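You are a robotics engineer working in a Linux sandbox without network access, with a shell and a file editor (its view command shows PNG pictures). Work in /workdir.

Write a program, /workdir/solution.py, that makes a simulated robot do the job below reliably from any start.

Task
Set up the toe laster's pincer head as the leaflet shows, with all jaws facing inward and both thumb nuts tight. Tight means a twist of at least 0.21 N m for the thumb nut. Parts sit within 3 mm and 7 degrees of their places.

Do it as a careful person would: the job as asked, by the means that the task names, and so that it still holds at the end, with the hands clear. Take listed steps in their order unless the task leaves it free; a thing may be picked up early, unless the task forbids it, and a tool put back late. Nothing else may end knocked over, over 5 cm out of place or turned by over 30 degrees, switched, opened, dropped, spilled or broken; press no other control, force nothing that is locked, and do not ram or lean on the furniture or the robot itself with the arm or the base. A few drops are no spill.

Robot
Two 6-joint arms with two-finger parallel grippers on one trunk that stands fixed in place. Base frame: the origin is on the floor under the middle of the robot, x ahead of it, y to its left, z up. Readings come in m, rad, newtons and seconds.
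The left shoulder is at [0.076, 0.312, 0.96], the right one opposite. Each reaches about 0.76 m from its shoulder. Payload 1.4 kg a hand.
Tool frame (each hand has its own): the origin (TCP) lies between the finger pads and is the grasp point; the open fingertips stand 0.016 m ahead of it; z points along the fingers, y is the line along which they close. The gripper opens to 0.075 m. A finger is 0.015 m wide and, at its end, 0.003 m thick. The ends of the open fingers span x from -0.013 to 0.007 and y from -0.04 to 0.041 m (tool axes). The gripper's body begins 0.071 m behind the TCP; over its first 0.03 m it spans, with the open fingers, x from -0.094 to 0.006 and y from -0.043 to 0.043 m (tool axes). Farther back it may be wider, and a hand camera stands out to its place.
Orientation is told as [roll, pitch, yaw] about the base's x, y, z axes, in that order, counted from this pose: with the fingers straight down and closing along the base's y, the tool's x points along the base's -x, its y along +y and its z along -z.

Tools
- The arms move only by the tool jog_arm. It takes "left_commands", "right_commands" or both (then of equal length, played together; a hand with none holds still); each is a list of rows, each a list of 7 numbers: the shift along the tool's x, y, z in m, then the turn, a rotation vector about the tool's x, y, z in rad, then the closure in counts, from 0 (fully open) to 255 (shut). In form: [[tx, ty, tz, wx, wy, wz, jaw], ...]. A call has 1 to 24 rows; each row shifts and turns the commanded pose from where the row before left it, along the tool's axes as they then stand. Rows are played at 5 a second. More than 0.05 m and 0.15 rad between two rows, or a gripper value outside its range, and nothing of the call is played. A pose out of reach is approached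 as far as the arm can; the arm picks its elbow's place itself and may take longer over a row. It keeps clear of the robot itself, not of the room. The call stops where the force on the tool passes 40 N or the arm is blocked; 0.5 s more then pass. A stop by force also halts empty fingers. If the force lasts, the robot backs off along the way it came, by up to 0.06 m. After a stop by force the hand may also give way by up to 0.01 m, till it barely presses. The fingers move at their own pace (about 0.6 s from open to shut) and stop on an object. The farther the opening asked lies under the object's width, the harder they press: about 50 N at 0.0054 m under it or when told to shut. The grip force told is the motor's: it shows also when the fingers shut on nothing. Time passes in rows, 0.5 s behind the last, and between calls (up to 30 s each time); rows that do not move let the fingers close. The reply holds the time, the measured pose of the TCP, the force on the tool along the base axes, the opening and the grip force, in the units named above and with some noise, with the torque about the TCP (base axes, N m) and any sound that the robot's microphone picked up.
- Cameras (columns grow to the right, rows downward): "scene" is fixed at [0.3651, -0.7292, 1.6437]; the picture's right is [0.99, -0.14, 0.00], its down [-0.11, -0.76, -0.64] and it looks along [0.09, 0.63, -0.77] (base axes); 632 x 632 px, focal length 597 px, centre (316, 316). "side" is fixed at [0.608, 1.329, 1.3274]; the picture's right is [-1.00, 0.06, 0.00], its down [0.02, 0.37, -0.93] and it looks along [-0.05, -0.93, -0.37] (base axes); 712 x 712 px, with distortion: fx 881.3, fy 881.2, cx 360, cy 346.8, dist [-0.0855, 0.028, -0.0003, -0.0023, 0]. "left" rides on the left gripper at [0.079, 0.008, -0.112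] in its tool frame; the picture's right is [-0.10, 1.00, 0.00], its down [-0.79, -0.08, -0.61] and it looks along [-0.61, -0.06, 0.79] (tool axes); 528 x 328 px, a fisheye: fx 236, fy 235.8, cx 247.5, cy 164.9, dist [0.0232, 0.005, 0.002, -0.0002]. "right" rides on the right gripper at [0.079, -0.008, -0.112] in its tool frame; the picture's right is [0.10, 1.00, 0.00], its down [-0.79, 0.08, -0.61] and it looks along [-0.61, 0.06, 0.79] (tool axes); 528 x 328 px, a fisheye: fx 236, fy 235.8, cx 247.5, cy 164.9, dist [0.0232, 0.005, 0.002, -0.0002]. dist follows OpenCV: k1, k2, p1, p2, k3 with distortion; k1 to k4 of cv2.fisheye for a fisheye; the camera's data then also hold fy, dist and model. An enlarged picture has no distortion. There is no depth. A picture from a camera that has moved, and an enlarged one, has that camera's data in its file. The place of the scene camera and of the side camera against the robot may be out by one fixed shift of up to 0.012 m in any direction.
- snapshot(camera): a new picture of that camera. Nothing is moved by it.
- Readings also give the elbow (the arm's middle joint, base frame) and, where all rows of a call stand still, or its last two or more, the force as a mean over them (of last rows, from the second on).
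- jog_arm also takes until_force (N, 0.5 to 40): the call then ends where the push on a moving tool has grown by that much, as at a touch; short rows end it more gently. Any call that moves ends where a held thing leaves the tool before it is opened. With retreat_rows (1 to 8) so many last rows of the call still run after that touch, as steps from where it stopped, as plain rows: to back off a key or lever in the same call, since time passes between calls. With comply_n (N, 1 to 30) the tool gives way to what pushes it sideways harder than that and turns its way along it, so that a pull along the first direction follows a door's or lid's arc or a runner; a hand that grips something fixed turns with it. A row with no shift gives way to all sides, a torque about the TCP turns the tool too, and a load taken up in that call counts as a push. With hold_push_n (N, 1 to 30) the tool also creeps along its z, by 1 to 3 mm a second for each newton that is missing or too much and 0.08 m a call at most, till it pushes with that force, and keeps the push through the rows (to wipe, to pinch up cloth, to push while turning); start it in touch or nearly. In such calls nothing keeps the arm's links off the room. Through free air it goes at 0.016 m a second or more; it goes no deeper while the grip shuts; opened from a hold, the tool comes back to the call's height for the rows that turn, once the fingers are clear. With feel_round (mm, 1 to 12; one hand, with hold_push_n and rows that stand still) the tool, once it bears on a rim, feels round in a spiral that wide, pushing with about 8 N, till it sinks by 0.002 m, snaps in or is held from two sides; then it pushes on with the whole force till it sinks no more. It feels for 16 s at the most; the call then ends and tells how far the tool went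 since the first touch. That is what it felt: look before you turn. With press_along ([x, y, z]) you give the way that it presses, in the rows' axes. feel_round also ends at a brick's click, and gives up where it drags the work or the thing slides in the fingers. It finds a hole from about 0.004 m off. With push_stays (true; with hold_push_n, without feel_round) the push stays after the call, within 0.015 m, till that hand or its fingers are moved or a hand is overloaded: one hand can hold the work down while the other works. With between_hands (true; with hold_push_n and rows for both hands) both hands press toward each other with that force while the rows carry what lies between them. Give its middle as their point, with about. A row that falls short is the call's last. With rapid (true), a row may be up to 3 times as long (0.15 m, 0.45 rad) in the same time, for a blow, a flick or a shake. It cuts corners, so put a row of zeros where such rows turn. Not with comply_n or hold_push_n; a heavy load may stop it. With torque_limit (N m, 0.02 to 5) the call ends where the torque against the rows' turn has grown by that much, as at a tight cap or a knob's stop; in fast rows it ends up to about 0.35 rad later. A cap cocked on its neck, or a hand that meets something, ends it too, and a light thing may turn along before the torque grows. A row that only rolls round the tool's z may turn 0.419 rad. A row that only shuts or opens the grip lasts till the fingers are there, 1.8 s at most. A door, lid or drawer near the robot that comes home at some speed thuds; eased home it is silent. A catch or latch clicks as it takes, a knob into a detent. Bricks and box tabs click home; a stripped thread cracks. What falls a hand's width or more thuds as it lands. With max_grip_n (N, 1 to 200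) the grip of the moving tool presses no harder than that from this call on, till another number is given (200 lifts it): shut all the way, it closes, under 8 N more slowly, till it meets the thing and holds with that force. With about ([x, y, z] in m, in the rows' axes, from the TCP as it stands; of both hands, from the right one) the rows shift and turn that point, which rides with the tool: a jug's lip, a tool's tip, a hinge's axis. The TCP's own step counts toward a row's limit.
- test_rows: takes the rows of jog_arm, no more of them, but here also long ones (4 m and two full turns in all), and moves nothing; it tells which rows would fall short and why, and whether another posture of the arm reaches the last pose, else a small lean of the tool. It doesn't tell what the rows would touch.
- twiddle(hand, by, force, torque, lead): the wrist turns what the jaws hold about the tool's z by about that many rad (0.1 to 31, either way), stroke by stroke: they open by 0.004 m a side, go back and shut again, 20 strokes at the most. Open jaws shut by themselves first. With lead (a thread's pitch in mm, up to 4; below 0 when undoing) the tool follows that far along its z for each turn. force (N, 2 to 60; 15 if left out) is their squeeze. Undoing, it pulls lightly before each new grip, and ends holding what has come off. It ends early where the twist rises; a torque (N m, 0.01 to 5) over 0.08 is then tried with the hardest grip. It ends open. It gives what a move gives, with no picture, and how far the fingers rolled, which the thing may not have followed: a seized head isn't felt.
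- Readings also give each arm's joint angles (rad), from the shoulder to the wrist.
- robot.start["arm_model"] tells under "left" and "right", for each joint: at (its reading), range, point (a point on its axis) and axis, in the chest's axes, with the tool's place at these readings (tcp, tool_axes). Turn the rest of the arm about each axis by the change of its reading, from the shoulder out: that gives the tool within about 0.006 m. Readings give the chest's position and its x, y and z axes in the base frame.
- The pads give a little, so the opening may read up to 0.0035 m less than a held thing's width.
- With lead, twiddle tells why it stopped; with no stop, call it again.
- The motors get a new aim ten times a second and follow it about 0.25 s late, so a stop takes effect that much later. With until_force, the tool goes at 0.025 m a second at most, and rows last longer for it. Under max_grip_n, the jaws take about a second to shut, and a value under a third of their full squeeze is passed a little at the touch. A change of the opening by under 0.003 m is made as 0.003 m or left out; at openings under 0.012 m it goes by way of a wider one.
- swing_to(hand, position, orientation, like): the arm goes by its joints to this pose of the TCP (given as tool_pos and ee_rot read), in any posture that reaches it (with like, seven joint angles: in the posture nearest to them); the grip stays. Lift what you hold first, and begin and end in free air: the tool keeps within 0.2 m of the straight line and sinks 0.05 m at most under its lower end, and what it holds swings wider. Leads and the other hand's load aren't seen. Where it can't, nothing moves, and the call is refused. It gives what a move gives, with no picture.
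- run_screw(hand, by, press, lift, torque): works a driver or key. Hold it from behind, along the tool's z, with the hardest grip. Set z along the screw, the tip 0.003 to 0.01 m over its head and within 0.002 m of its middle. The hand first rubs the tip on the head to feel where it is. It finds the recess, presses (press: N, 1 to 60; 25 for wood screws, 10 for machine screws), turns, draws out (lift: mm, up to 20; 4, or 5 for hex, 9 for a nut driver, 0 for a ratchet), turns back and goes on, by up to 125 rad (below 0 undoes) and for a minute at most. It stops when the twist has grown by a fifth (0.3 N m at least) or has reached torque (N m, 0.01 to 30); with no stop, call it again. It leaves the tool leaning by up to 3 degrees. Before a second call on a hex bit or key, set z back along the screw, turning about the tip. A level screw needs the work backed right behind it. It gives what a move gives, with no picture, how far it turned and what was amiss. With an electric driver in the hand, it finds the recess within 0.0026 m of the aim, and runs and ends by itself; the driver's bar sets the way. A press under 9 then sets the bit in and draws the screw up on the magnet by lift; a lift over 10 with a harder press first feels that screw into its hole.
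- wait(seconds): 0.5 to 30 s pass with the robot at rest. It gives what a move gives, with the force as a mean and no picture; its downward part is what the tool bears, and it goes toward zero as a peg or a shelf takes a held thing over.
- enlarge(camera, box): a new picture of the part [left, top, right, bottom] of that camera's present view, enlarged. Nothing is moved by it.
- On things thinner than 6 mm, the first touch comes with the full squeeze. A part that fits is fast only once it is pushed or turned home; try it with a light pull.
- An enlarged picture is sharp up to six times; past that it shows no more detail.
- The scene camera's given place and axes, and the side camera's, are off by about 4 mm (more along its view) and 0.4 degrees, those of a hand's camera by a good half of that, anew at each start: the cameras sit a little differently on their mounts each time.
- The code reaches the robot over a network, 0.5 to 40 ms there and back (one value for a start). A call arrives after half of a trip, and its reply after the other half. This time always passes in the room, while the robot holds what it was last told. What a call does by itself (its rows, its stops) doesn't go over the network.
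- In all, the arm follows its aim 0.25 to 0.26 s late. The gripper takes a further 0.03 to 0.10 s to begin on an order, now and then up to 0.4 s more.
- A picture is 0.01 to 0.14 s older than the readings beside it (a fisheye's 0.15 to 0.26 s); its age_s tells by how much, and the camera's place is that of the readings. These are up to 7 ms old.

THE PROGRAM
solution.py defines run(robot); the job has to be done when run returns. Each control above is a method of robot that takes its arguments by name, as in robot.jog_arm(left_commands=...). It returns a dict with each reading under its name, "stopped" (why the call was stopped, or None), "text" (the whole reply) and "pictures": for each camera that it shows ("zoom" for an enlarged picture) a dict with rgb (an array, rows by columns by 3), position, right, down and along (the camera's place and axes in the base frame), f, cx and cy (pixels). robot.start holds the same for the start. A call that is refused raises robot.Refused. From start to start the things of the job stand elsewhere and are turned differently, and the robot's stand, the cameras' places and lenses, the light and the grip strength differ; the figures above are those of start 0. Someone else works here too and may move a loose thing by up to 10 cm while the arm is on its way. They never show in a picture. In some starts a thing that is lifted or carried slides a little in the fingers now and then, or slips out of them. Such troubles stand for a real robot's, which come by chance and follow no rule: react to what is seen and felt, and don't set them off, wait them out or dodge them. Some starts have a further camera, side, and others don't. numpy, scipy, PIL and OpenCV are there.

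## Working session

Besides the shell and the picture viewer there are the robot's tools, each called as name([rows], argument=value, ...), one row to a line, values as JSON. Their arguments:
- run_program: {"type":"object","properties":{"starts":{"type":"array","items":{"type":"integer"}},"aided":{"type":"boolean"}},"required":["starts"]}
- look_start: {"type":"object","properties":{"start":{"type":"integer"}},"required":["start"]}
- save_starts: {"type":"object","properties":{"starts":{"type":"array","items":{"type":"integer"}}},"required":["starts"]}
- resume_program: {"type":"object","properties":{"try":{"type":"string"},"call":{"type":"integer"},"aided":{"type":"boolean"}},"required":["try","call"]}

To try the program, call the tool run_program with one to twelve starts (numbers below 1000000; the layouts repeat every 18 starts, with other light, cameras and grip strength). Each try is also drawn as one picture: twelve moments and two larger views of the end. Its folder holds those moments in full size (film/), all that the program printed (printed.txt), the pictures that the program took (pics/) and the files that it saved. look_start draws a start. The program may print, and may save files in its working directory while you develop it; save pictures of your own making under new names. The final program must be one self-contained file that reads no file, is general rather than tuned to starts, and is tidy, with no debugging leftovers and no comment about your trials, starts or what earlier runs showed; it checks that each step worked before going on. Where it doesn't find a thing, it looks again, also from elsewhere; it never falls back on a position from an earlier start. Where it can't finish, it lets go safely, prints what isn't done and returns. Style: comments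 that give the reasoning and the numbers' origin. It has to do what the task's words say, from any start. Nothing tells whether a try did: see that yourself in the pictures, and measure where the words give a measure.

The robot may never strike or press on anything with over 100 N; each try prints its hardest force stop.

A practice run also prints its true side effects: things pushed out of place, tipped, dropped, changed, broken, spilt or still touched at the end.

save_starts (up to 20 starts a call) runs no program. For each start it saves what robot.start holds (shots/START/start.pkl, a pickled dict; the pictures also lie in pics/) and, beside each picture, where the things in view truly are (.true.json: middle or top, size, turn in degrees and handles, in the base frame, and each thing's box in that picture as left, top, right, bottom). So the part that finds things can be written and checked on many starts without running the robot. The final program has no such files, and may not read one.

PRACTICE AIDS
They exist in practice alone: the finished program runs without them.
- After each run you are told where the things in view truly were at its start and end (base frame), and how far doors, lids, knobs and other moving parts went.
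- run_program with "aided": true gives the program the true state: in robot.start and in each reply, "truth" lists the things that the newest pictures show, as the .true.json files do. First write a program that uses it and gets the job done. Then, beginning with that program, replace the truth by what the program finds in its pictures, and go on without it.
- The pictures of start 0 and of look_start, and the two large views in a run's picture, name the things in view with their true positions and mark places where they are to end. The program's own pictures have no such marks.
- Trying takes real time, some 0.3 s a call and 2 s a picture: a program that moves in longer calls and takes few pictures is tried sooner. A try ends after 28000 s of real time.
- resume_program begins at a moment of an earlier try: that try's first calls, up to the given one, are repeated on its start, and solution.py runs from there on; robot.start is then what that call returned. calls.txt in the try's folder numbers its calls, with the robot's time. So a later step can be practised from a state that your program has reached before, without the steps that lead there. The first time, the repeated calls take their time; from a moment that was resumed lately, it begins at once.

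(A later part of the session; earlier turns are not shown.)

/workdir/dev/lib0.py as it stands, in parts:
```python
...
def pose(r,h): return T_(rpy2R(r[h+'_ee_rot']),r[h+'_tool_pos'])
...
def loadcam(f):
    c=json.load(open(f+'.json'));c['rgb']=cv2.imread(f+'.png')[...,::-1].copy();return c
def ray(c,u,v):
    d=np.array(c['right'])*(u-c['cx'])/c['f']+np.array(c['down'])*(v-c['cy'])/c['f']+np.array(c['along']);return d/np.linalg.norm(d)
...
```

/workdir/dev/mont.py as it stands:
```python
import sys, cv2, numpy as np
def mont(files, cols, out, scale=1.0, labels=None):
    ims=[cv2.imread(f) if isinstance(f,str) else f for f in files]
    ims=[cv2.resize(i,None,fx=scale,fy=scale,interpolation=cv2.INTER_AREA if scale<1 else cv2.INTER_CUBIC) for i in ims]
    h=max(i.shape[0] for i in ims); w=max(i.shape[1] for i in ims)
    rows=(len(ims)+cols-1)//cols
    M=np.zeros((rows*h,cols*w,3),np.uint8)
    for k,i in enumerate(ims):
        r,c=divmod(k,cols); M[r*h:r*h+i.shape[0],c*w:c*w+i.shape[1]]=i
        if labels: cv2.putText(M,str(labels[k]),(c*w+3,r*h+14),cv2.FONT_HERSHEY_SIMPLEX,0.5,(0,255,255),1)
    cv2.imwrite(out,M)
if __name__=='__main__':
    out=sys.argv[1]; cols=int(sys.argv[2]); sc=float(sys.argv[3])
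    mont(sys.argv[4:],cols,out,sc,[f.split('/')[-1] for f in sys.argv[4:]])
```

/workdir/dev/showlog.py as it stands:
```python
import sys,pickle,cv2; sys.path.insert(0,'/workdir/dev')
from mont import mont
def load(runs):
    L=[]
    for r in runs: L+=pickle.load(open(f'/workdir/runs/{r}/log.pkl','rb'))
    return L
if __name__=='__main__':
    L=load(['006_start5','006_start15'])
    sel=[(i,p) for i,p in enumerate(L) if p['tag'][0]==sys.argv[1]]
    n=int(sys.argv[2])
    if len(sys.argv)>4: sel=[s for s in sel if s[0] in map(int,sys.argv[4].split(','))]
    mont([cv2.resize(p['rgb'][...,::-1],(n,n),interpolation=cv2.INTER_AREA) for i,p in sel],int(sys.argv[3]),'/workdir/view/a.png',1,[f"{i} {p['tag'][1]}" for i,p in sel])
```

View /workdir/view/b.png

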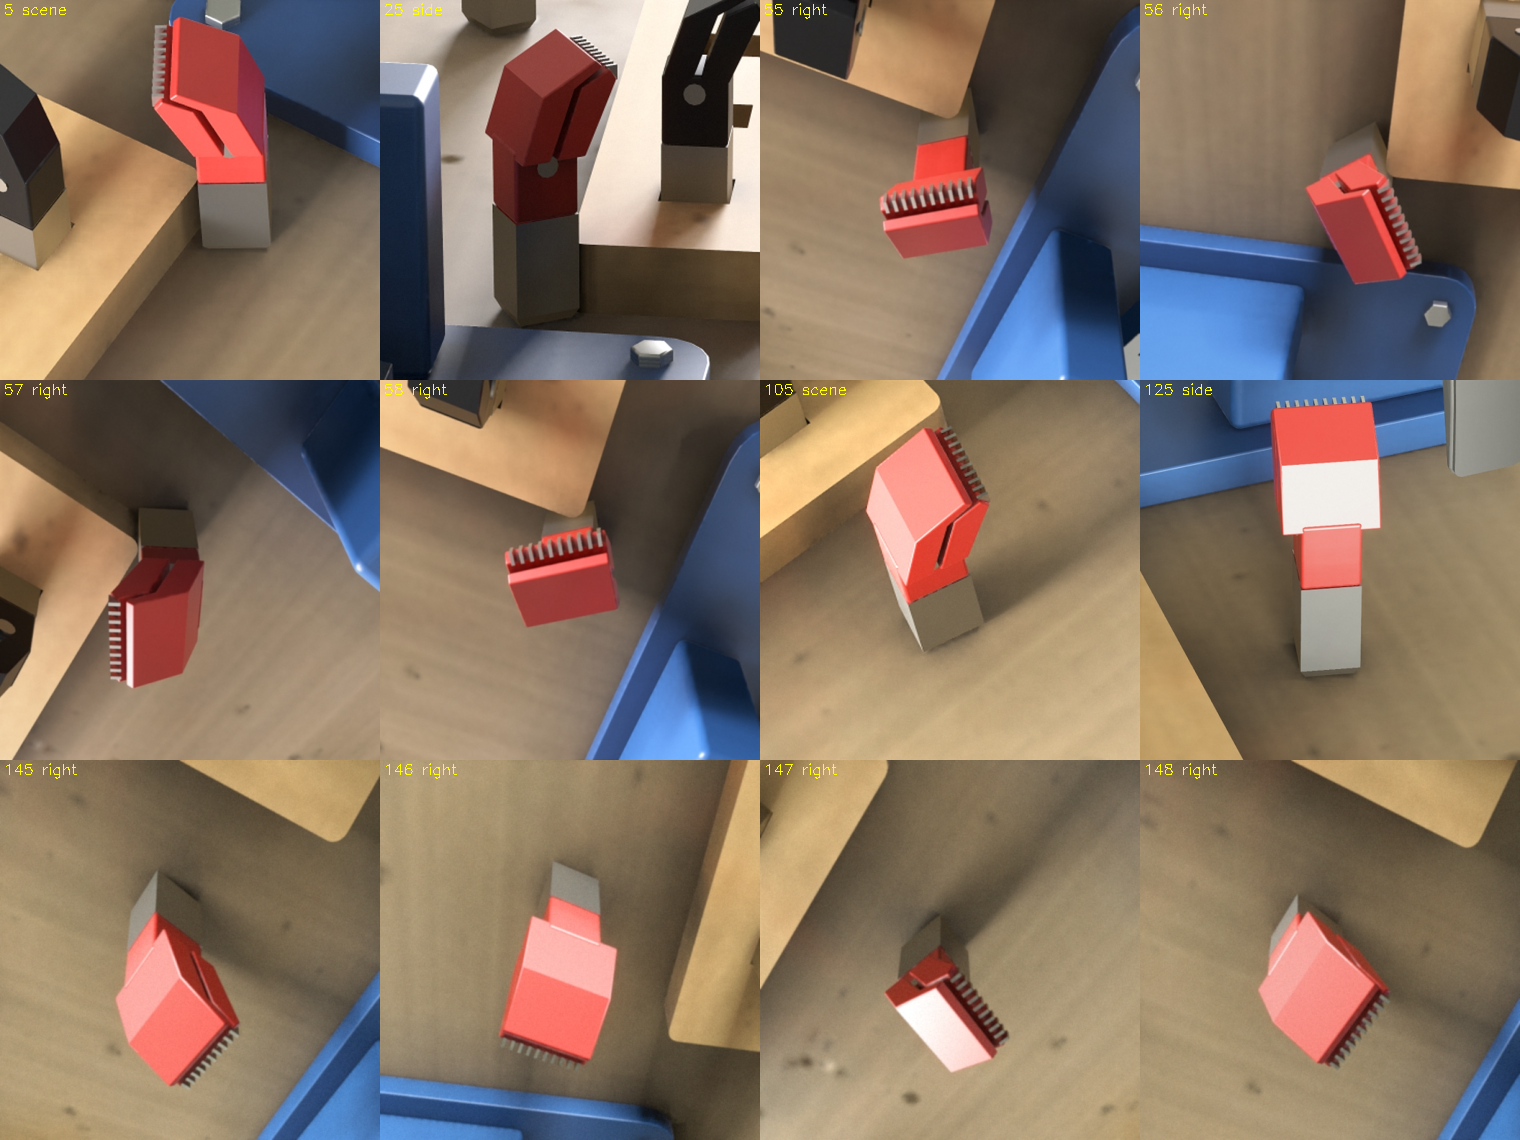

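View /workdir/view/a.png

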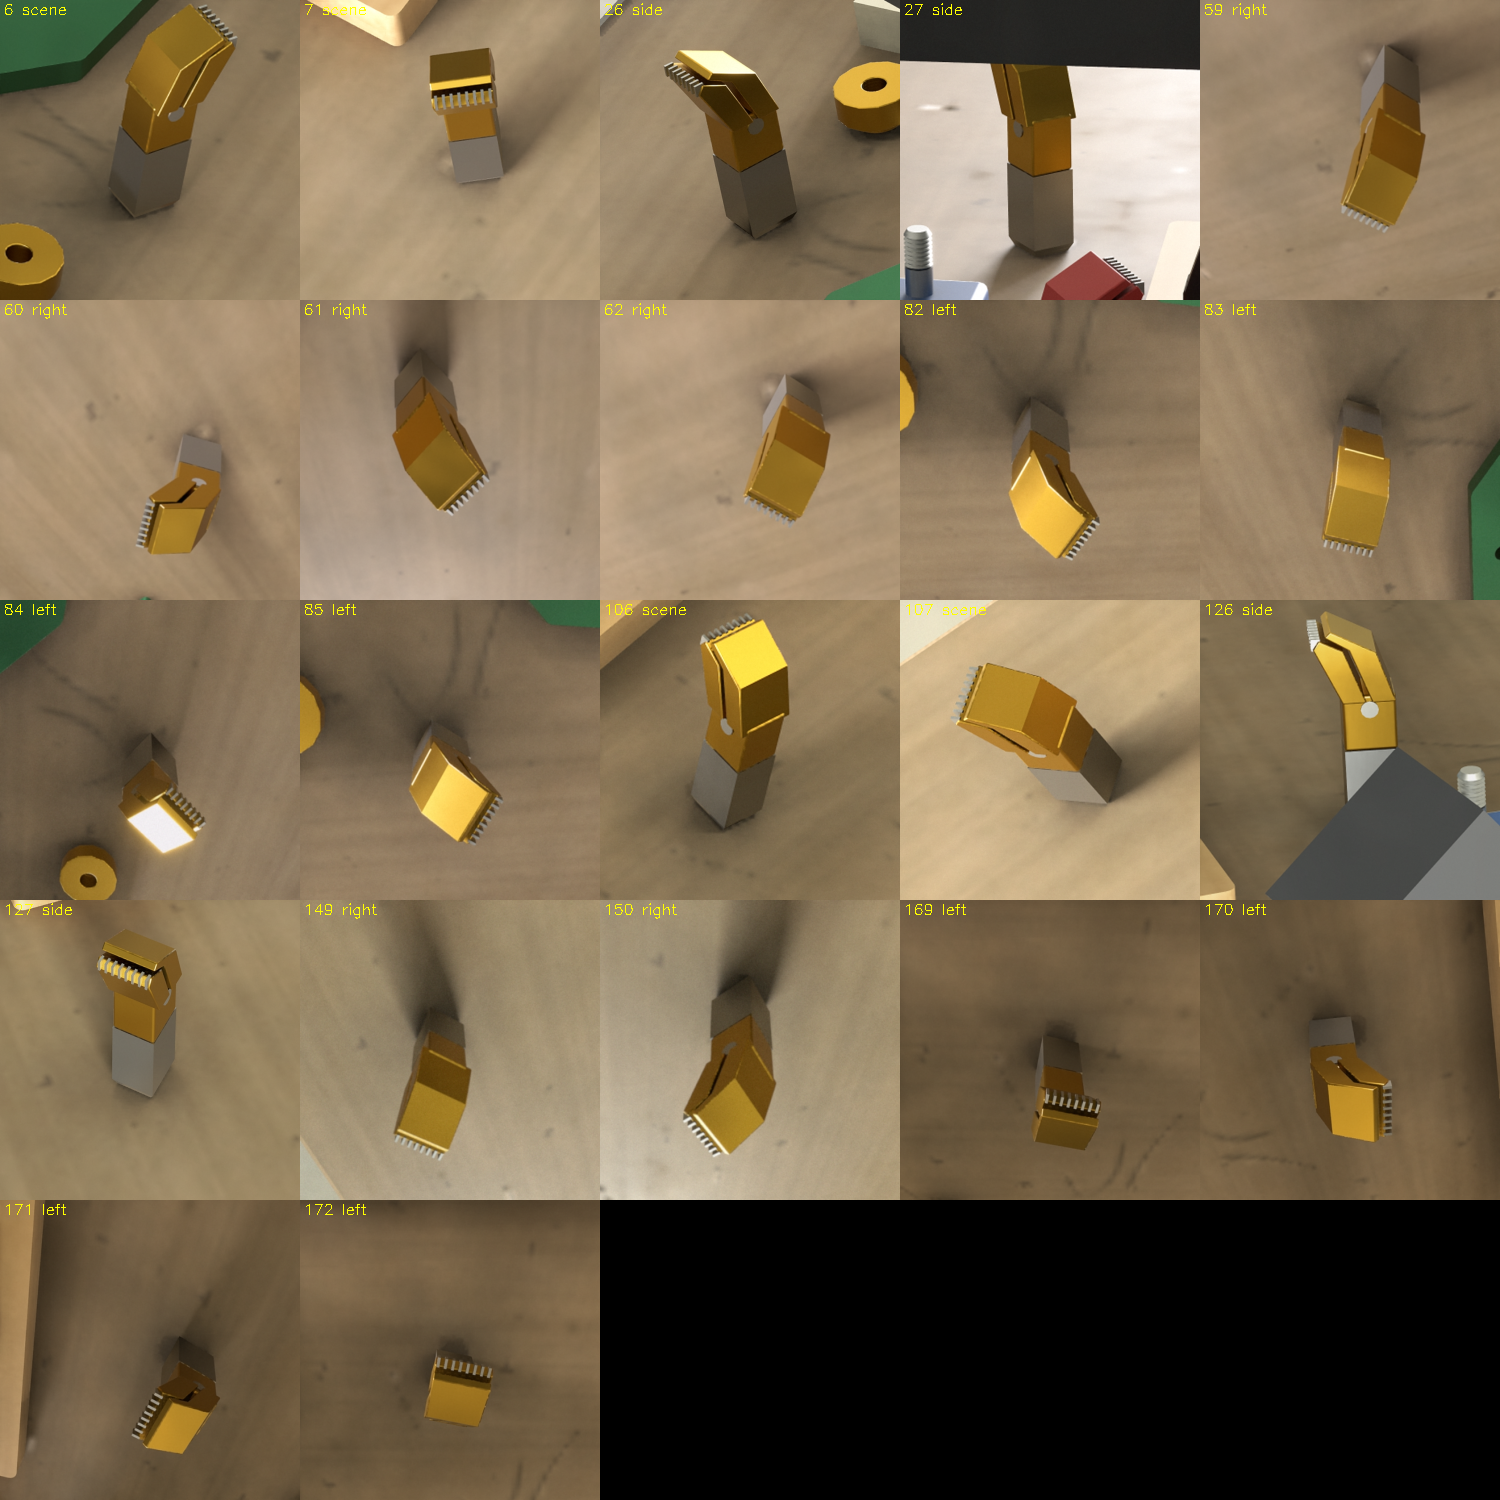

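```bash
cd /workdir; python3 - <<'EOF'
import sys,pickle,cv2; sys.path.insert(0,'/workdir/dev')
from showlog import *
L=load(['006_start5','006_start15'])
for i,p in enumerate(L): print(i,p['tag'][0][:6],p['tag'][1],end=' | ')
sel=[]
for name,k in (('insole pad',6),('last guide',6),('thumb nut',6),('wiper plate',6),('side pincer',6)):
    s=[(i,p) for i,p in enumerate(L) if p['tag'][0]==name]
    step=max(1,len(s)//k); sel+=s[::step][:k]
mont([cv2.resize(p['rgb'][...,::-1],(260,260),interpolation=cv2.INTER_AREA) for i,p in sel],6,'/workdir/view/a.png',1,[f"{i} {p['tag'][1]}" for i,p in sel])
EOF
```

```text
0 head scene | 1 head scene | 2 head scene | 3 head scene | 4 head scene | 5 toe pi scene | 6 corner scene | 7 corner scene | 8 side p scene | 9 side p scene | 10 side p scene | 11 side p scene | 12 insole scene | 13 last g scene | 14 wiper  scene | 15 wiper  scene | 16 thumb  scene | 17 thumb  scene | 18 pincer scene | 19 pincer scene | 20 head side | 21 head side | 22 head side | 23 head side | 24 head side | 25 toe pi side | 26 corner side | 27 corner side | 28 side p side | 29 side p side | 30 side p side | 31 side p side | 32 insole side | 33 last g side | 34 wiper  side | 35 wiper  side | 36 thumb  side | 37 thumb  side | 38 pincer side | 39 pincer side | 40 head right | 41 head right | 42 head right | 43 head right | 44 head right | 45 head right | 46 head right | 47 head right | 48 head right | 49 head right | 50 head right | 51 head right | 52 head right | 53 head right | 54 head right | 55 toe pi right | 56 toe pi right | 57 toe pi right | 58 toe pi right | 59 corner right | 60 corner right | 61 corner right | 62 corner right | 63 side p right | 64 side p right | 65 side p right | 66 side p right | 67 last g right | 68 last g right | 69 wiper  right | 70 wiper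  right | 71 wiper  right | 72 wiper  right | 73 thumb  right | 74 pincer right | 75 pincer right | 76 pincer right | 77 head left | 78 head left | 79 head left | 80 head left | 81 head left | 82 corner left | 83 corner left | 84 corner left | 85 corner left | 86 insole left | 87 insole left | 88 insole left | 89 insole left | 90 wiper  left | 91 wiper  left | 92 wiper  left | 93 wiper  left | 94 thumb  left | 95 thumb  left | 96 thumb  left | 97 thumb  left | 98 pincer left | 99 pincer left | 100 head scene | 101 head scene | 102 head scene | 103 head scene | 104 head scene | 105 toe pi scene | 106 corner scene | 107 corner scene | 108 side p scene | 109 side p scene | 110 side p scene | 111 side p scene | 112 insole scene | 113 last g scene | 114 wiper  scene | 115 wiper  scene | 116 thumb  scene | 117 thumb  scene | 118 pincer scene | 119 pincer scene | 120 head side | 121 head side | 122 head side | 123 head side | 124 head side | 125 toe pi side | 126 corner side | 127 corner side | 128 side p side | 129 side p side | 130 side p side | 131 side p side | 132 insole side | 133 last g side | 134 wiper  side | 135 wiper  side | 136 thumb  side | 137 thumb  side | 138 pincer side | 139 pincer side | 140 head right | 141 head right | 142 head right | 143 head right | 144 head right | 145 toe pi right | 146 toe pi right | 147 toe pi right | 148 toe pi right | 149 corner right | 150 corner right | 151 side p right | 152 last g right | 153 last g right | 154 last g right | 155 last g right | 156 wiper  right | 157 wiper  right | 158 wiper  right | 159 wiper  right | 160 thumb  right | 161 thumb  right | 162 thumb  right | 163 pincer right | 164 head left | 165 head left | 166 head left | 167 head left | 168 head left | 169 corner left | 170 corner left | 171 corner left | 172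 corner left | 173 insole left | 174 insole left | 175 insole left | 176 insole left | 177 wiper  left | 178 wiper  left | 179 wiper  left | 180 pincer left | 181 pincer left | 
```

View /workdir/view/a.png

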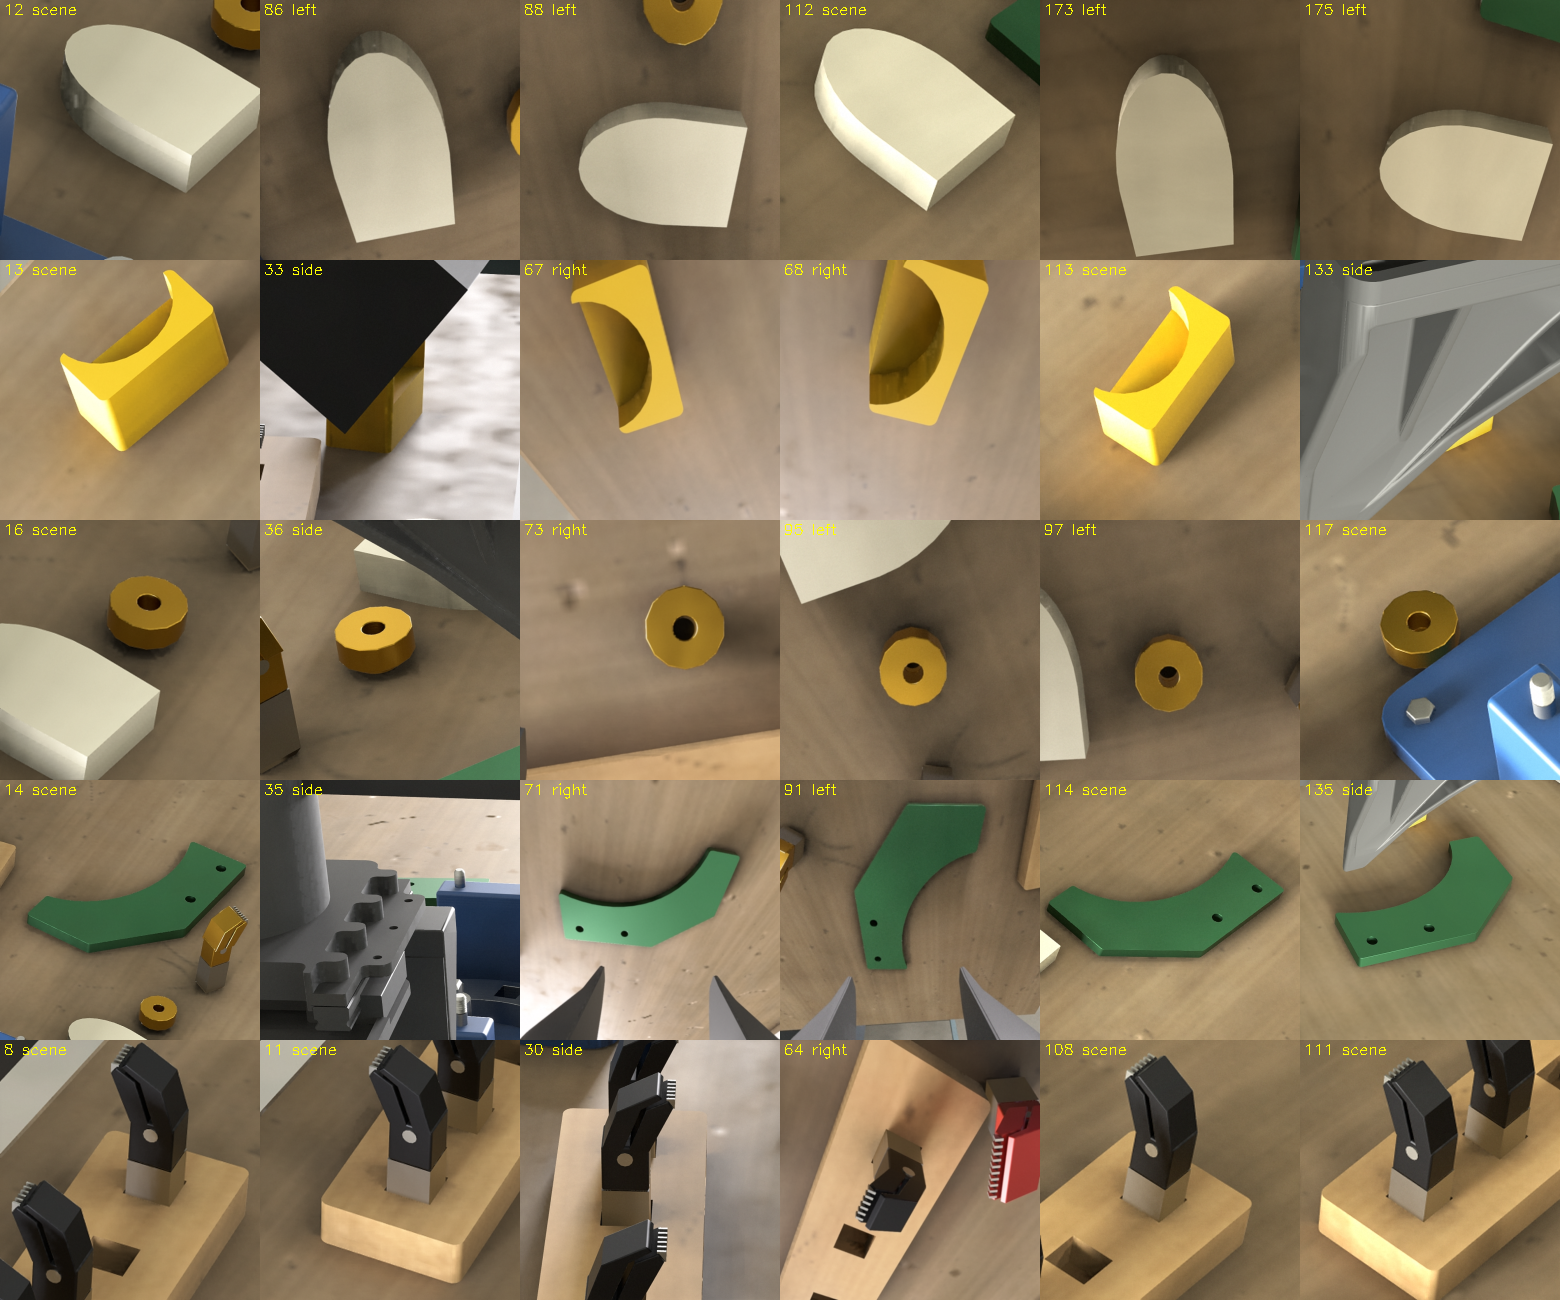

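```bash
cd /workdir; python3 - <<'EOF'
import sys; sys.path.insert(0,'dev')
from lib0 import *
a=loadcam('runs/002_start0/pics/004_zoom');b=loadcam('runs/002_start0/pics/006_zoom')
def tri(p,q):
    A=np.zeros((3,3));y=np.zeros(3)
    for c,uv in((a,p),(b,q)):
        d=ray(c,*uv);M=np.eye(3)-np.outer(d,d);A+=M;y+=M@np.array(c['position'])
    return np.linalg.solve(A,y)
pts=dict(postL=((491,124),(93,317)),postR=((561,312),(104,215)),studL=((208,56),(441,308)),pinL=((308,53),(307,326)),studR=((300,405),(414,134)),pinR=((413,401),(298,147)),gpeg=((128,303),(562,329)),ppeg=((313,271),(346,313)),toe=((448,298),(178,391)),cornL=((396,245),(220,425)),cornR=((433,360),(219,357)),boltNL=((66,181),(625,528)),boltFL=((464,138),(67,545)),boltNR=((137,553),(571,314)),blk1=((168,71),(487,366)),blk2=((332,56),(270,372)))
P={k:tri(*v) for k,v in pts.items()}
O=(P['boltFL']+P['boltNR'])/2;O[2]=0.74
for k,v in P.items(): print(k,((v-O)*1000).round(1))
EOF
python3 dev/showlog.py head 500 3 "41,42,43,44,21,22" >/dev/null
```

```text
postL [99.2 61.2 86. ]
postR [ 99.7 -63.1  85.7]
studL [-38.5 112.  105.3]
pinL [ 13.9 112.3  99.5]
studR [ -37.9 -111.3  103.5]
pinR [  14.2 -112.8   98.2]
gpeg [-96.1   0.3  51.5]
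ppeg [-4.  -0.7 61. ]
toe [68.5 -1.3 27.4]
cornL [50.5 37.4 27.5]
cornR [ 51.2 -39.1  27.3]
boltNL [-110.6  120.6   13.2]
boltFL [110.5 119.9  12.8]
boltNR [-110.5 -119.9   11.8]
blk1 [-56.  124.2  85.4]
blk2 [ 29.4 122.4  85. ]
```

View /workdir/view/a.png

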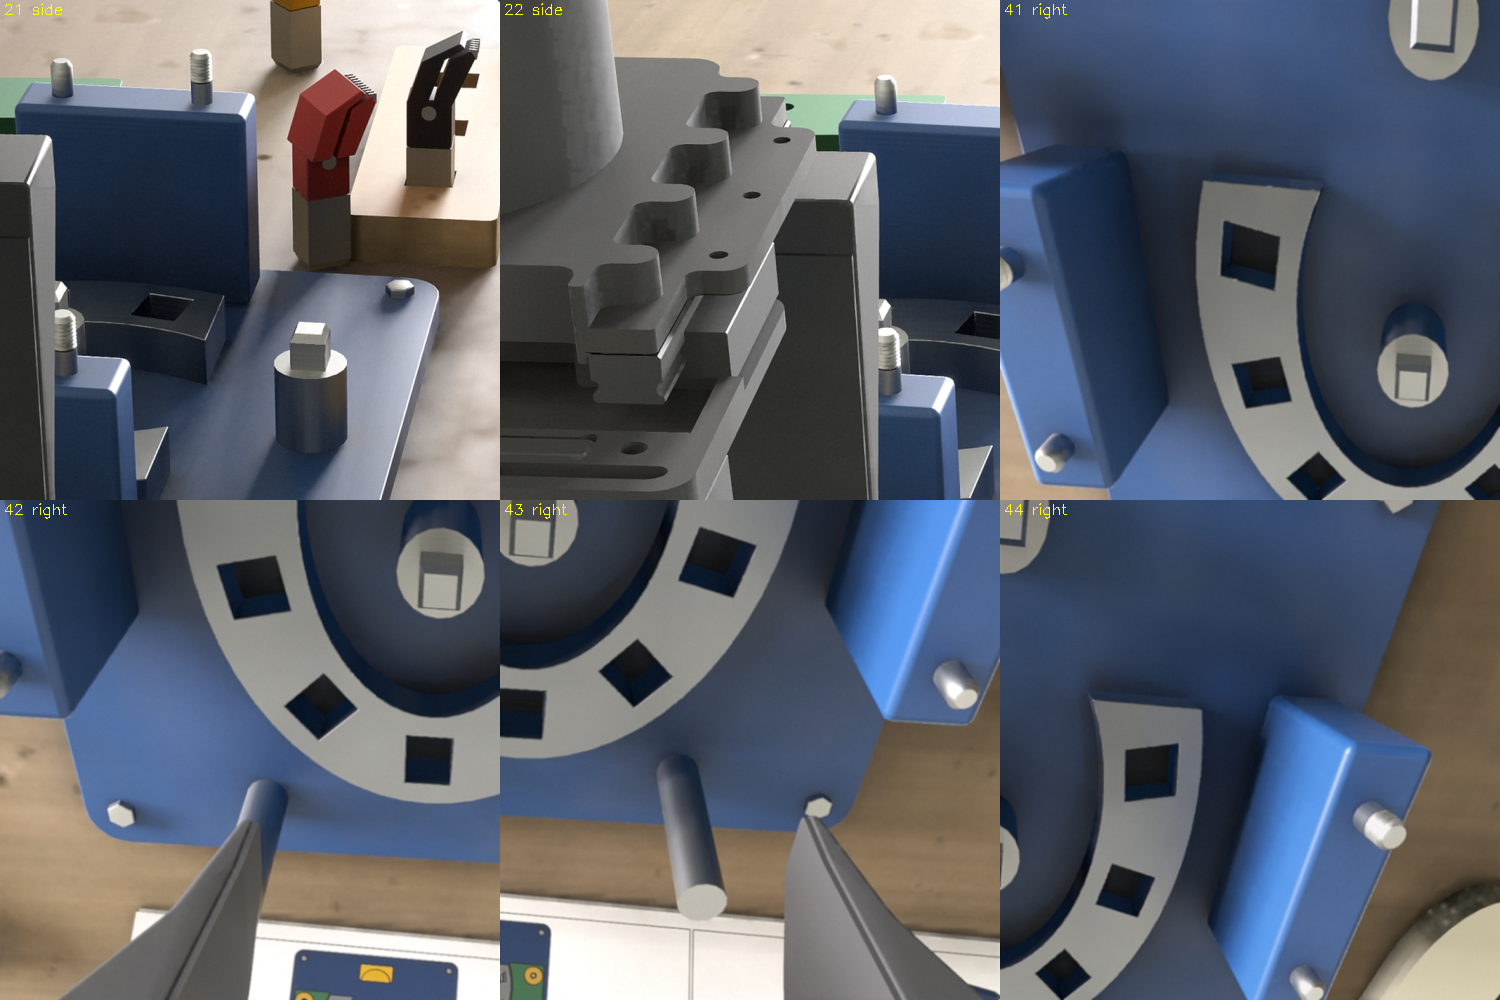

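```bash
mkdir -p /workdir/src; cd /workdir; cat > src/a_geom.py <<'EOF'
import numpy as np
import cv2
from scipy.spatial.transform import Rotation

MM = 0.001
DEG = np.pi / 180
EX, EY, EZ = np.eye(3)


# ---------------------------------------------------------------- frames

def rot(axis, angle):
    return Rotation.from_rotvec(np.asarray(axis, float) * angle).as_matrix()


def rot_z(a):
    c, s = np.cos(a), np.sin(a)
    return np.array([[c, -s, 0], [s, c, 0], [0, 0, 1]])


def frame(R=None, p=(0, 0, 0)):
    T = np.eye(4)
    if R is not None:
        T[:3, :3] = R
    T[:3, 3] = p
    return T


def inv(T):
    return frame(T[:3, :3].T, -T[:3, :3].T @ T[:3, 3])


def apply(T, P):
    return np.asarray(P) @ T[:3, :3].T + T[:3, 3]


def shifted(T, d):
    return frame(T[:3, :3], T[:3, 3] + d)


def nudged(T, x):
    """T shifted by x[:3] and turned about its own origin by x[3:], both in the parent's axes."""
    return frame(rot(x[3:6], 1) @ T[:3, :3], T[:3, 3] + x[:3])


def gap(A, B):
    """The nudge that takes B to A."""
    return np.r_[A[:3, 3] - B[:3, 3], Rotation.from_matrix(A[:3, :3] @ B[:3, :3].T).as_rotvec()]


def unit(v):
    return v / (np.linalg.norm(v, axis=-1, keepdims=True) + 1e-12)


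def heading(T):
    return np.arctan2(T[1, 0] - T[0, 1], T[0, 0] + T[1, 1])


def wrap(a):
    return (a + np.pi) % (2 * np.pi) - np.pi


# ---------------------------------------------------------------- solids

def box_ring(w, d, at=(0, 0), turn=0.0, corner=0.0):
    """Anticlockwise outline of a w by d rectangle, with rounded corners if asked."""
    pts = []
    for k, (sx, sy) in enumerate([(1, 1), (-1, 1), (-1, -1), (1, -1)]):
        for a in (np.linspace(0, 1, 6) + k) * np.pi / 2 if corner else [0]:
            pts.append([sx * (w / 2 - corner) + corner * np.cos(a), sy * (d / 2 - corner) + corner * np.sin(a)])
    return np.array(pts) @ rot_z(turn)[:2, :2].T + at


def arc(a, b, start, end, n, at=(0, 0)):
    t = np.linspace(start, end, n)
    return np.c_[a * np.cos(t), b * np.sin(t)] + at


def circle(d, at=(0, 0), n=20):
    return arc(d / 2, d / 2, 0, 2 * np.pi, n + 1, at)[:-1]


class Prism:
    """An outline (mm) with holes, drawn out along z from z0 to z1 and then set in place by pose.

    taper: the upper end's outline, where it differs. fillet: radius of rounded edges.
    hide: the edges that are not to be looked for ('b'ottom, 't'op, 's'ide)."""

    def __init__(self, outline, z0, z1, colour, holes=(), pose=None, taper=None, fillet=0.0, hide=''):
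        def oriented(ring, sign):
            ring = np.asarray(ring, float) * MM
            area = np.sum(ring[:, 0] * np.roll(ring[:, 1], -1) - ring[:, 1] * np.roll(ring[:, 0], -1))
            return ring if area * sign > 0 else ring[::-1]
        self.low = [oriented(outline, 1)] + [oriented(h, -1) for h in holes]
        self.high = self.low if taper is None else [oriented(taper, 1)]
        self.z0, self.z1, self.colour = z0 * MM, z1 * MM, colour
        self.pose = np.eye(4) if pose is None else pose
        self.back = inv(self.pose)
        self.fillet, self.hide = fillet * MM, hide
        self.rings = [(a + b) / 2 for a, b in zip(self.low, self.high)]
        self.a = np.vstack(self.rings)
        self.b = np.vstack([np.roll(r, -1, 0) for r in self.rings])
        self.lo, self.hi = self.a.min(0), self.a.max(0)

    def edges(self):
        """Rows of: both ends, the normals of the two faces that meet there, the fillet."""
        rows = []
        for low, high in zip(self.low, self.high):
            A, B = np.c_[low, np.full(len(low), self.z0)], np.c_[high, np.full(len(low), self.z1)]
            A2, B2 = np.roll(A, -1, 0), np.roll(B, -1, 0)
            wall = unit(np.cross(A2 - A, B - A))
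            up = np.tile(EZ, (len(A), 1))
            for tag, row in (('b', [A, A2, wall, -up]), ('t', [B, B2, wall, up]),
                             ('s', [A, B, wall, np.roll(wall, 1, 0)])):
                if tag not in self.hide:
                    rows.append(np.c_[apply(self.pose, row[0]), apply(self.pose, row[1]),
                                      row[2] @ self.pose[:3, :3].T, row[3] @ self.pose[:3, :3].T,
                                      np.full(len(A), 0 if tag == 'b' else self.fillet)])
        return np.vstack(rows) if rows else np.zeros((0, 13))

    def covers(self, Q):
        a, b = self.a, self.b
        x, y = Q[:, :1], Q[:, 1:2]
        cross = (a[:, 1] > y) != (b[:, 1] > y)
        at = a[:, 0] + (y - a[:, 1]) * (b[:, 0] - a[:, 0]) / (b[:, 1] - a[:, 1] + 1e-15)
        return (cross & (x < at)).sum(1) % 2 == 1

    def blocks(self, P, eye):
        """For each point: does this prism lie between it and the eye?"""
        P = apply(self.back, P)
        V = apply(self.back, eye) - P
        with np.errstate(divide='ignore', invalid='ignore'):
            t0, t1 = (np.r_[self.lo, self.z0] - P) / V, (np.r_[self.hi, self.z1] - P) / V
        ta, tb = np.maximum(np.fmin(t0, t1).max(1), 0), np.minimum(np.fmax(t0, t1).min(1), 1)
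        hit = ta < tb
        k = np.flatnonzero(hit)
        if len(k):
            q0, q1 = P[k, :2] + ta[k, None] * V[k, :2], P[k, :2] + tb[k, None] * V[k, :2]
            d, e = q1 - q0, self.b - self.a
            wx, wy = self.a[:, 0] - q0[:, :1], self.a[:, 1] - q0[:, 1:]
            det = d[:, :1] * e[:, 1] - d[:, 1:] * e[:, 0] + 1e-18
            t, u = (wx * e[:, 1] - wy * e[:, 0]) / det, (wx * d[:, 1:] - wy * d[:, :1]) / det
            hit[k] = ((t > 0) & (t < 1) & (u >= 0) & (u <= 1)).any(1) | self.covers((q0 + q1) / 2)
        return hit

    def distance(self, P):
        """Signed distance of points from the prism, below zero inside."""
        P = apply(self.back, P)
        e = self.b - self.a
        wx, wy = P[:, :1] - self.a[:, 0], P[:, 1:2] - self.a[:, 1]
        t = np.clip((wx * e[:, 0] + wy * e[:, 1]) / (e * e).sum(1), 0, 1)
        flat = np.sqrt(((wx - t * e[:, 0]) ** 2 + (wy - t * e[:, 1]) ** 2).min(1))
        flat = np.where(self.covers(P), -flat, flat)
        tall = np.maximum(self.z0 - P[:, 2], P[:, 2] - self.z1)
        return np.hypot(np.maximum(flat, 0), np.maximum(tall, 0)) + np.minimum(np.maximum(flat, tall), 0)


class Solid:
    """A union of prisms, with points strung along its edges every `step` mm."""

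    def __init__(self, prisms, step=1.5):
        self.prisms = prisms
        self.rows = np.vstack([p.edges() for p in prisms])
        length = np.linalg.norm(self.rows[:, 3:6] - self.rows[:, :3], axis=1)
        count = np.maximum(1, np.round(length / (step * MM)).astype(int))
        self.edge = np.repeat(np.arange(len(count)), count)
        self.frac = np.concatenate([(np.arange(n) + 0.5) / n for n in count])
        self.lay_points()
        self.corners = np.vstack([apply(p.pose, np.c_[p.low[0], np.full(len(p.low[0]), z)])
                                  for p in prisms for z in (p.z0, p.z1)])
        self.middle = (self.corners.min(0) + self.corners.max(0)) / 2
        self.radius = np.linalg.norm(self.corners - self.middle, axis=1).max()

    def lay_points(self):
        e = self.rows[self.edge]
        self.P = e[:, :3] + self.frac[:, None] * (e[:, 3:6] - e[:, :3])
        self.D = unit(e[:, 3:6] - e[:, :3])
        self.n1, self.n2, self.fillet = e[:, 6:9], e[:, 9:12], e[:, 12]
        # Faces that meet at under 25 degrees are a curved wall: they show an edge only in outline.
        self.sharp = (self.n1 * self.n2).sum(1) < np.cos(25 * DEG)

    def blocks(self, P, eye):
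        hit = np.zeros(len(P), bool)
        for prism in self.prisms:
            k = np.flatnonzero(~hit)
            hit[k] = prism.blocks(P[k], eye)
        return hit

    def seen_from(self, eye):
        """Indices of the edge points that show from there, their places and whether they are outline."""
        V = unit(eye - self.P)
        f1, f2 = (self.n1 * V).sum(1) > 0, (self.n2 * V).sum(1) > 0
        outline = f1 != f2
        k = np.flatnonzero(outline | (f1 & f2 & self.sharp & (self.fillet == 0)))
        mid = unit(self.n1[k] + self.n2[k])
        k = k[~self.blocks(self.P[k] + 0.25 * MM * mid + 0.3 * MM * V[k], eye)]
        # On a rounded edge the outline lies where the line of sight grazes the rounding.
        both = self.n1[k] + self.n2[k]
        graze = unit(np.cross(self.D[k], V[k]))
        graze *= np.sign((graze * both).sum(1))[:, None]
        centre = both / (1 + (self.n1[k] * self.n2[k]).sum(1))[:, None].clip(0.2)
        return k, self.P[k] + self.fillet[k, None] * (graze - centre), outline[k]
EOF
cat > dev/vis0.py <<'EOF'
import sys; sys.path.insert(0,'/workdir/src'); sys.path.insert(0,'/workdir/dev')
from a_geom import *
import pickle
from mont import mont
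np.set_printoptions(precision=4,suppress=True,linewidth=170)
class View:
    def __init__(s,pic):
        s.rgb=pic['rgb'];s.f,s.cx,s.cy=pic['f'],pic['cx']-0.5,pic['cy']-0.5
        u,_,v=np.linalg.svd(np.array([pic['right'],pic['down'],pic['along']]).T)
        s.pose=frame(u@v,pic['position']);s.h,s.w=s.rgb.shape[:2]
        s.log=cv2.GaussianBlur(np.log(s.rgb.astype(np.float32)+25),(0,0),0.9)
    def px(s,Pc): return Pc[:,:2]/Pc[:,2:]*s.f+[s.cx,s.cy]
def profiles(v,uv,n,reach):
    s=np.arange(-reach-1,reach+2,dtype=np.float32);t=np.c_[-n[:,1],n[:,0]]
    acc=0
    for o in (-2,0,2):
        X=uv[:,None,:]+s[None,:,None]*n[:,None,:]+o*t[:,None,:]
        acc=acc+cv2.remap(v.log,X[...,0].astype(np.float32),X[...,1].astype(np.float32),cv2.INTER_LINEAR,borderMode=cv2.BORDER_REPLICATE)
    return np.linalg.norm(acc[:,2:]-acc[:,:-2],axis=2)/6
def samples(v,S,M,mask=None):
    k,P,out=S.seen_from(inv(M)[:3,3]);Pc=apply(M,P);uv=v.px(Pc);d=v.px(apply(M,P+1e-4*S.D[k]))-uv
    ok=(Pc[:,2]>0.02)&(uv.min(1)>4)&(uv[:,0]<v.w-5)&(uv[:,1]<v.h-5)&(np.linalg.norm(d,axis=1)>0.25e-4*v.f/Pc[:,2])
    d=unit(d);return k[ok],P[ok],uv[ok],np.c_[-d[ok,1],d[ok,0]]
def peaks(g,reach):
    pk=np.zeros_like(g);c=g[:,1:-1];m=(c>g[:,:-2])&(c>=g[:,2:]);pk[:,1:-1]=np.where(m,c,0)
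    off=np.zeros_like(g);off[:,1:-1]=np.where(m,0.5*(g[:,:-2]-g[:,2:])/(g[:,:-2]-2*c+g[:,2:]-1e-9),0)
    return pk**2/(pk**2+0.03**2)*(0.5+0.5*pk/(pk.max(1,keepdims=True)+1e-9)),off+np.arange(-reach,reach+1)
def pick(st,pos,pred,sig):
    w=st*np.exp(-0.5*((pos-pred[:,None])/sig)**2);j=w.argmax(1);i=np.arange(len(j))
    return pos[i,j],w[i,j]/(w.sum(1)+0.15)*st[i,j]
def fit(v,S,M,reaches=(20,10,5,3),prior=(0.02,0.1)):
    M0=M.copy()
    for reach in reaches:
        k,P,uv,n=samples(v,S,M)
        if len(k)<10: return M,0
        st,pos=peaks(profiles(v,uv,n,reach),reach)
        c=P.mean(0)
        for sig in (reach/2,reach/2.5,reach/3,reach/4):
            Pc=apply(M,P);pred=((v.px(Pc)-uv)*n).sum(1);s,w=pick(st,pos,pred,max(sig,0.8))
            g=np.c_[n,-(n*Pc[:,:2]/Pc[:,2:]).sum(1)]*v.f/Pc[:,2:];cc=apply(M,c)
            J=np.c_[g,np.cross(Pc-cc,g)];H=(J.T*w)@J/max(sig,1)**2/8+np.diag([1/prior[0]**2]*3+[1/prior[1]**2]*3)
            x=np.linalg.solve(H,(J.T*w)@(s-pred)/max(sig,1)**2/8)
            R=rot(x[3:],1);M=frame(R,cc+x[:3]-R@cc)@M
    return M,w.mean()
def draw(v,S,M,img=None,col=(0,255,0),z=2):
    if img is None: img=cv2.resize(v.rgb[...,::-1],None,fx=z,fy=z,interpolation=cv2.INTER_CUBIC)
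    k,P,uv,n=samples(v,S,M)
    for p in (uv+0.5)*z-0.5: cv2.circle(img,tuple(int(round(x*16)) for x in p),14,col,-1,cv2.LINE_AA,4)
    return img
def bundle(make,par,free,views,Ms,rounds=(8,5,3,3),priors=None,extra=None):
    """joint fit of model parameters (mm) and per-view poses"""
    par=dict(par)
    for reach in rounds:
        S=make(par);dP=[]
        for f in free:
            p=dict(par);p[f]+=0.01;S2=make(p);S2.edge,S2.frac=S.edge,S.frac;S2.lay_points();dP.append((S2.P-S.P)/0.01)
        dP=np.array(dP);nf=len(free);H=np.zeros((nf+6*len(views),)*2);b=np.zeros(len(H));res=[]
        for i,v in enumerate(views):
            M=Ms[i];k,P,uv,n=samples(v,S,M)
            idx=np.r_[np.arange(nf),nf+6*i+np.arange(6)]
            H[idx[nf:],idx[nf:]]+=[1/0.01**2]*3+[1/0.05**2]*3
            if len(k)<10: continue
            st,pos=peaks(profiles(v,uv,n,reach),reach);s,w=pick(st,pos,np.zeros(len(k)),reach/2)
            Pc=apply(M,P);g=np.c_[n,-(n*Pc[:,:2]/Pc[:,2:]).sum(1)]*v.f/Pc[:,2:];cc=apply(M,S.middle)
            J=np.c_[np.einsum('fnj,nj->nf',dP[:,k],g@M[:3,:3]),g,np.cross(Pc-cc,g)]
            H[np.ix_(idx,idx)]+=(J.T*w)@J;b[idx]+=(J.T*w)@s;res.append(np.sqrt((w*s*s).sum()/w.sum()))
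        H[np.arange(nf),np.arange(nf)]+=0.5
        x=np.linalg.solve(H,b)
        for j,f in enumerate(free): par[f]+=x[j]
        for i in range(len(views)):
            y=x[nf+6*i:nf+6*i+6];cc=apply(Ms[i],S.middle);R=rot(y[3:],1);Ms[i]=frame(R,cc+y[:3]-R@cc)@Ms[i]
    sd=np.sqrt(np.diag(np.linalg.inv(H))[:nf])
    print('rms px',np.mean(res).round(2),' '.join(f'{f}={par[f]:.2f}({e:.2f})' for f,e in zip(free,sd)))
    return par,Ms
def load(runs):
    L=[]
    for r in runs:
        for p in pickle.load(open(f'/workdir/runs/{r}/log.pkl','rb')): p['run']=r;L.append(p)
    return L
EOF
cat > dev/fit_head.py <<'EOF'
from vis0 import *
HP=dict(pw=240,pd=260,pt=10,pc=10,bx=110,by=120,zt=27,oc=-14,oa=100,ob=76,ic=-14,ia=65,ib=42,cut=-54,sw=16.8,
 s0x=68.5,s1x=51,s1y=38,s1t=42,s2x=11.5,s2y=56.5,s2t=76,s3x=-33,s3y=57.5,s3t=99,
 ppx=-4,ppd=26,ppz=50,ppw=12,ppt=60,gpx=-96,gpd=26,gpz=41,gpt=51,ch=1.5,
 rx=99.5,ry=62,rd=16,rz=86,kx0=-56,kx1=30,ky0=100,ky1=124,kz=86,sx=-38,sy=112,sz=105,nx=14,nz=99,sd=8,px=0.0)
def head(p):
    P=[Prism(box_ring(p['pw'],p['pd'],at=(p['px'],0),corner=p['pc']),0,p['pt'],'blue',hide='b')]
    to=np.arccos((p['cut']-p['oc'])/p['oa']);ti=np.arccos((p['cut']-p['ic'])/p['ia'])
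    ring=np.vstack([arc(p['oa'],p['ob'],-to,to,41,(p['oc'],0)),arc(p['ia'],p['ib'],ti,-ti,41,(p['ic'],0))])
    holes=[box_ring(p['sw'],p['sw'],(p['s0x'],0))]+[box_ring(p['sw'],p['sw'],(p[f's{i}x'],s*p[f's{i}y']),s*p[f's{i}t']*DEG) for i in (1,2,3) for s in(1,-1)]
    P.append(Prism(ring,p['pt'],p['zt'],'steel',holes,hide='bs'))
    w,c=p['ppw'],p['ch']
    for t in('pp','gp'):
        at=(p[t+'x'],0)
        P+=[Prism(circle(p[t+'d'],at),p['pt'],p[t+'z'],'steel',hide='b'),Prism(box_ring(w,w,at),p[t+'z'],p[t+'t']-c,'steel'),Prism(box_ring(w,w,at),p[t+'t']-c,p[t+'t'],'steel',taper=box_ring(w-2*c,w-2*c,at),hide='bs')]
    for s in(1,-1):
        P.append(Prism(circle(p['rd'],(p['rx'],s*p['ry'])),p['pt'],p['rz'],'steel',hide='b'))
        P.append(Prism(box_ring(p['kx1']-p['kx0'],p['ky1']-p['ky0'],((p['kx0']+p['kx1'])/2,s*(p['ky0']+p['ky1'])/2)),p['pt'],p['kz'],'blue',fillet=3,hide='b'))
        for x,z in((p['sx'],p['sz']),(p['nx'],p['nz'])):
            at=(x,s*p['sy']);P+=[Prism(circle(p['sd'],at),p['kz'],z-1.5,'steel',hide='bt'),Prism(circle(p['sd'],at),z-1.5,z,'steel',taper=circle(p['sd']-3,at),hide='bs')]
        for sx in(1,-1): P.append(Prism(circle(9.4,(sx*p['bx'],s*p['by']),12),p['pt'],p['pt']+3,'steel',hide='bs'))
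    return Solid(P,2.0)
if __name__=='__main__':
    S=head(HP)
    import lib0
    a=View(lib0.loadcam('/workdir/runs/002_start0/pics/004_zoom'));b=View(lib0.loadcam('/workdir/runs/002_start0/pics/006_zoom'))
    H=frame(None,(0.5945,-0.0475,0.74));ims=[]
    for v in(a,b):
        M,sc=fit(v,S,inv(v.pose)@H);print(sc,gap(v.pose@M,H));ims.append(draw(v,S,M,z=1.2))
    mont(ims,2,'/workdir/view/a.png')
EOF
cd dev; time python3 fit_head.py
```

```text
0.4119328271072143 [-0.0113 -0.0325  0.0448 -0.0133 -0.0164 -0.009 ]
0.3152933017071763 [-0.004  -0.0217 -0.0117 -0.0186  0.0159 -0.0543]
real	0m1.138s
user	0m0.827s
sys	0m0.202s
```

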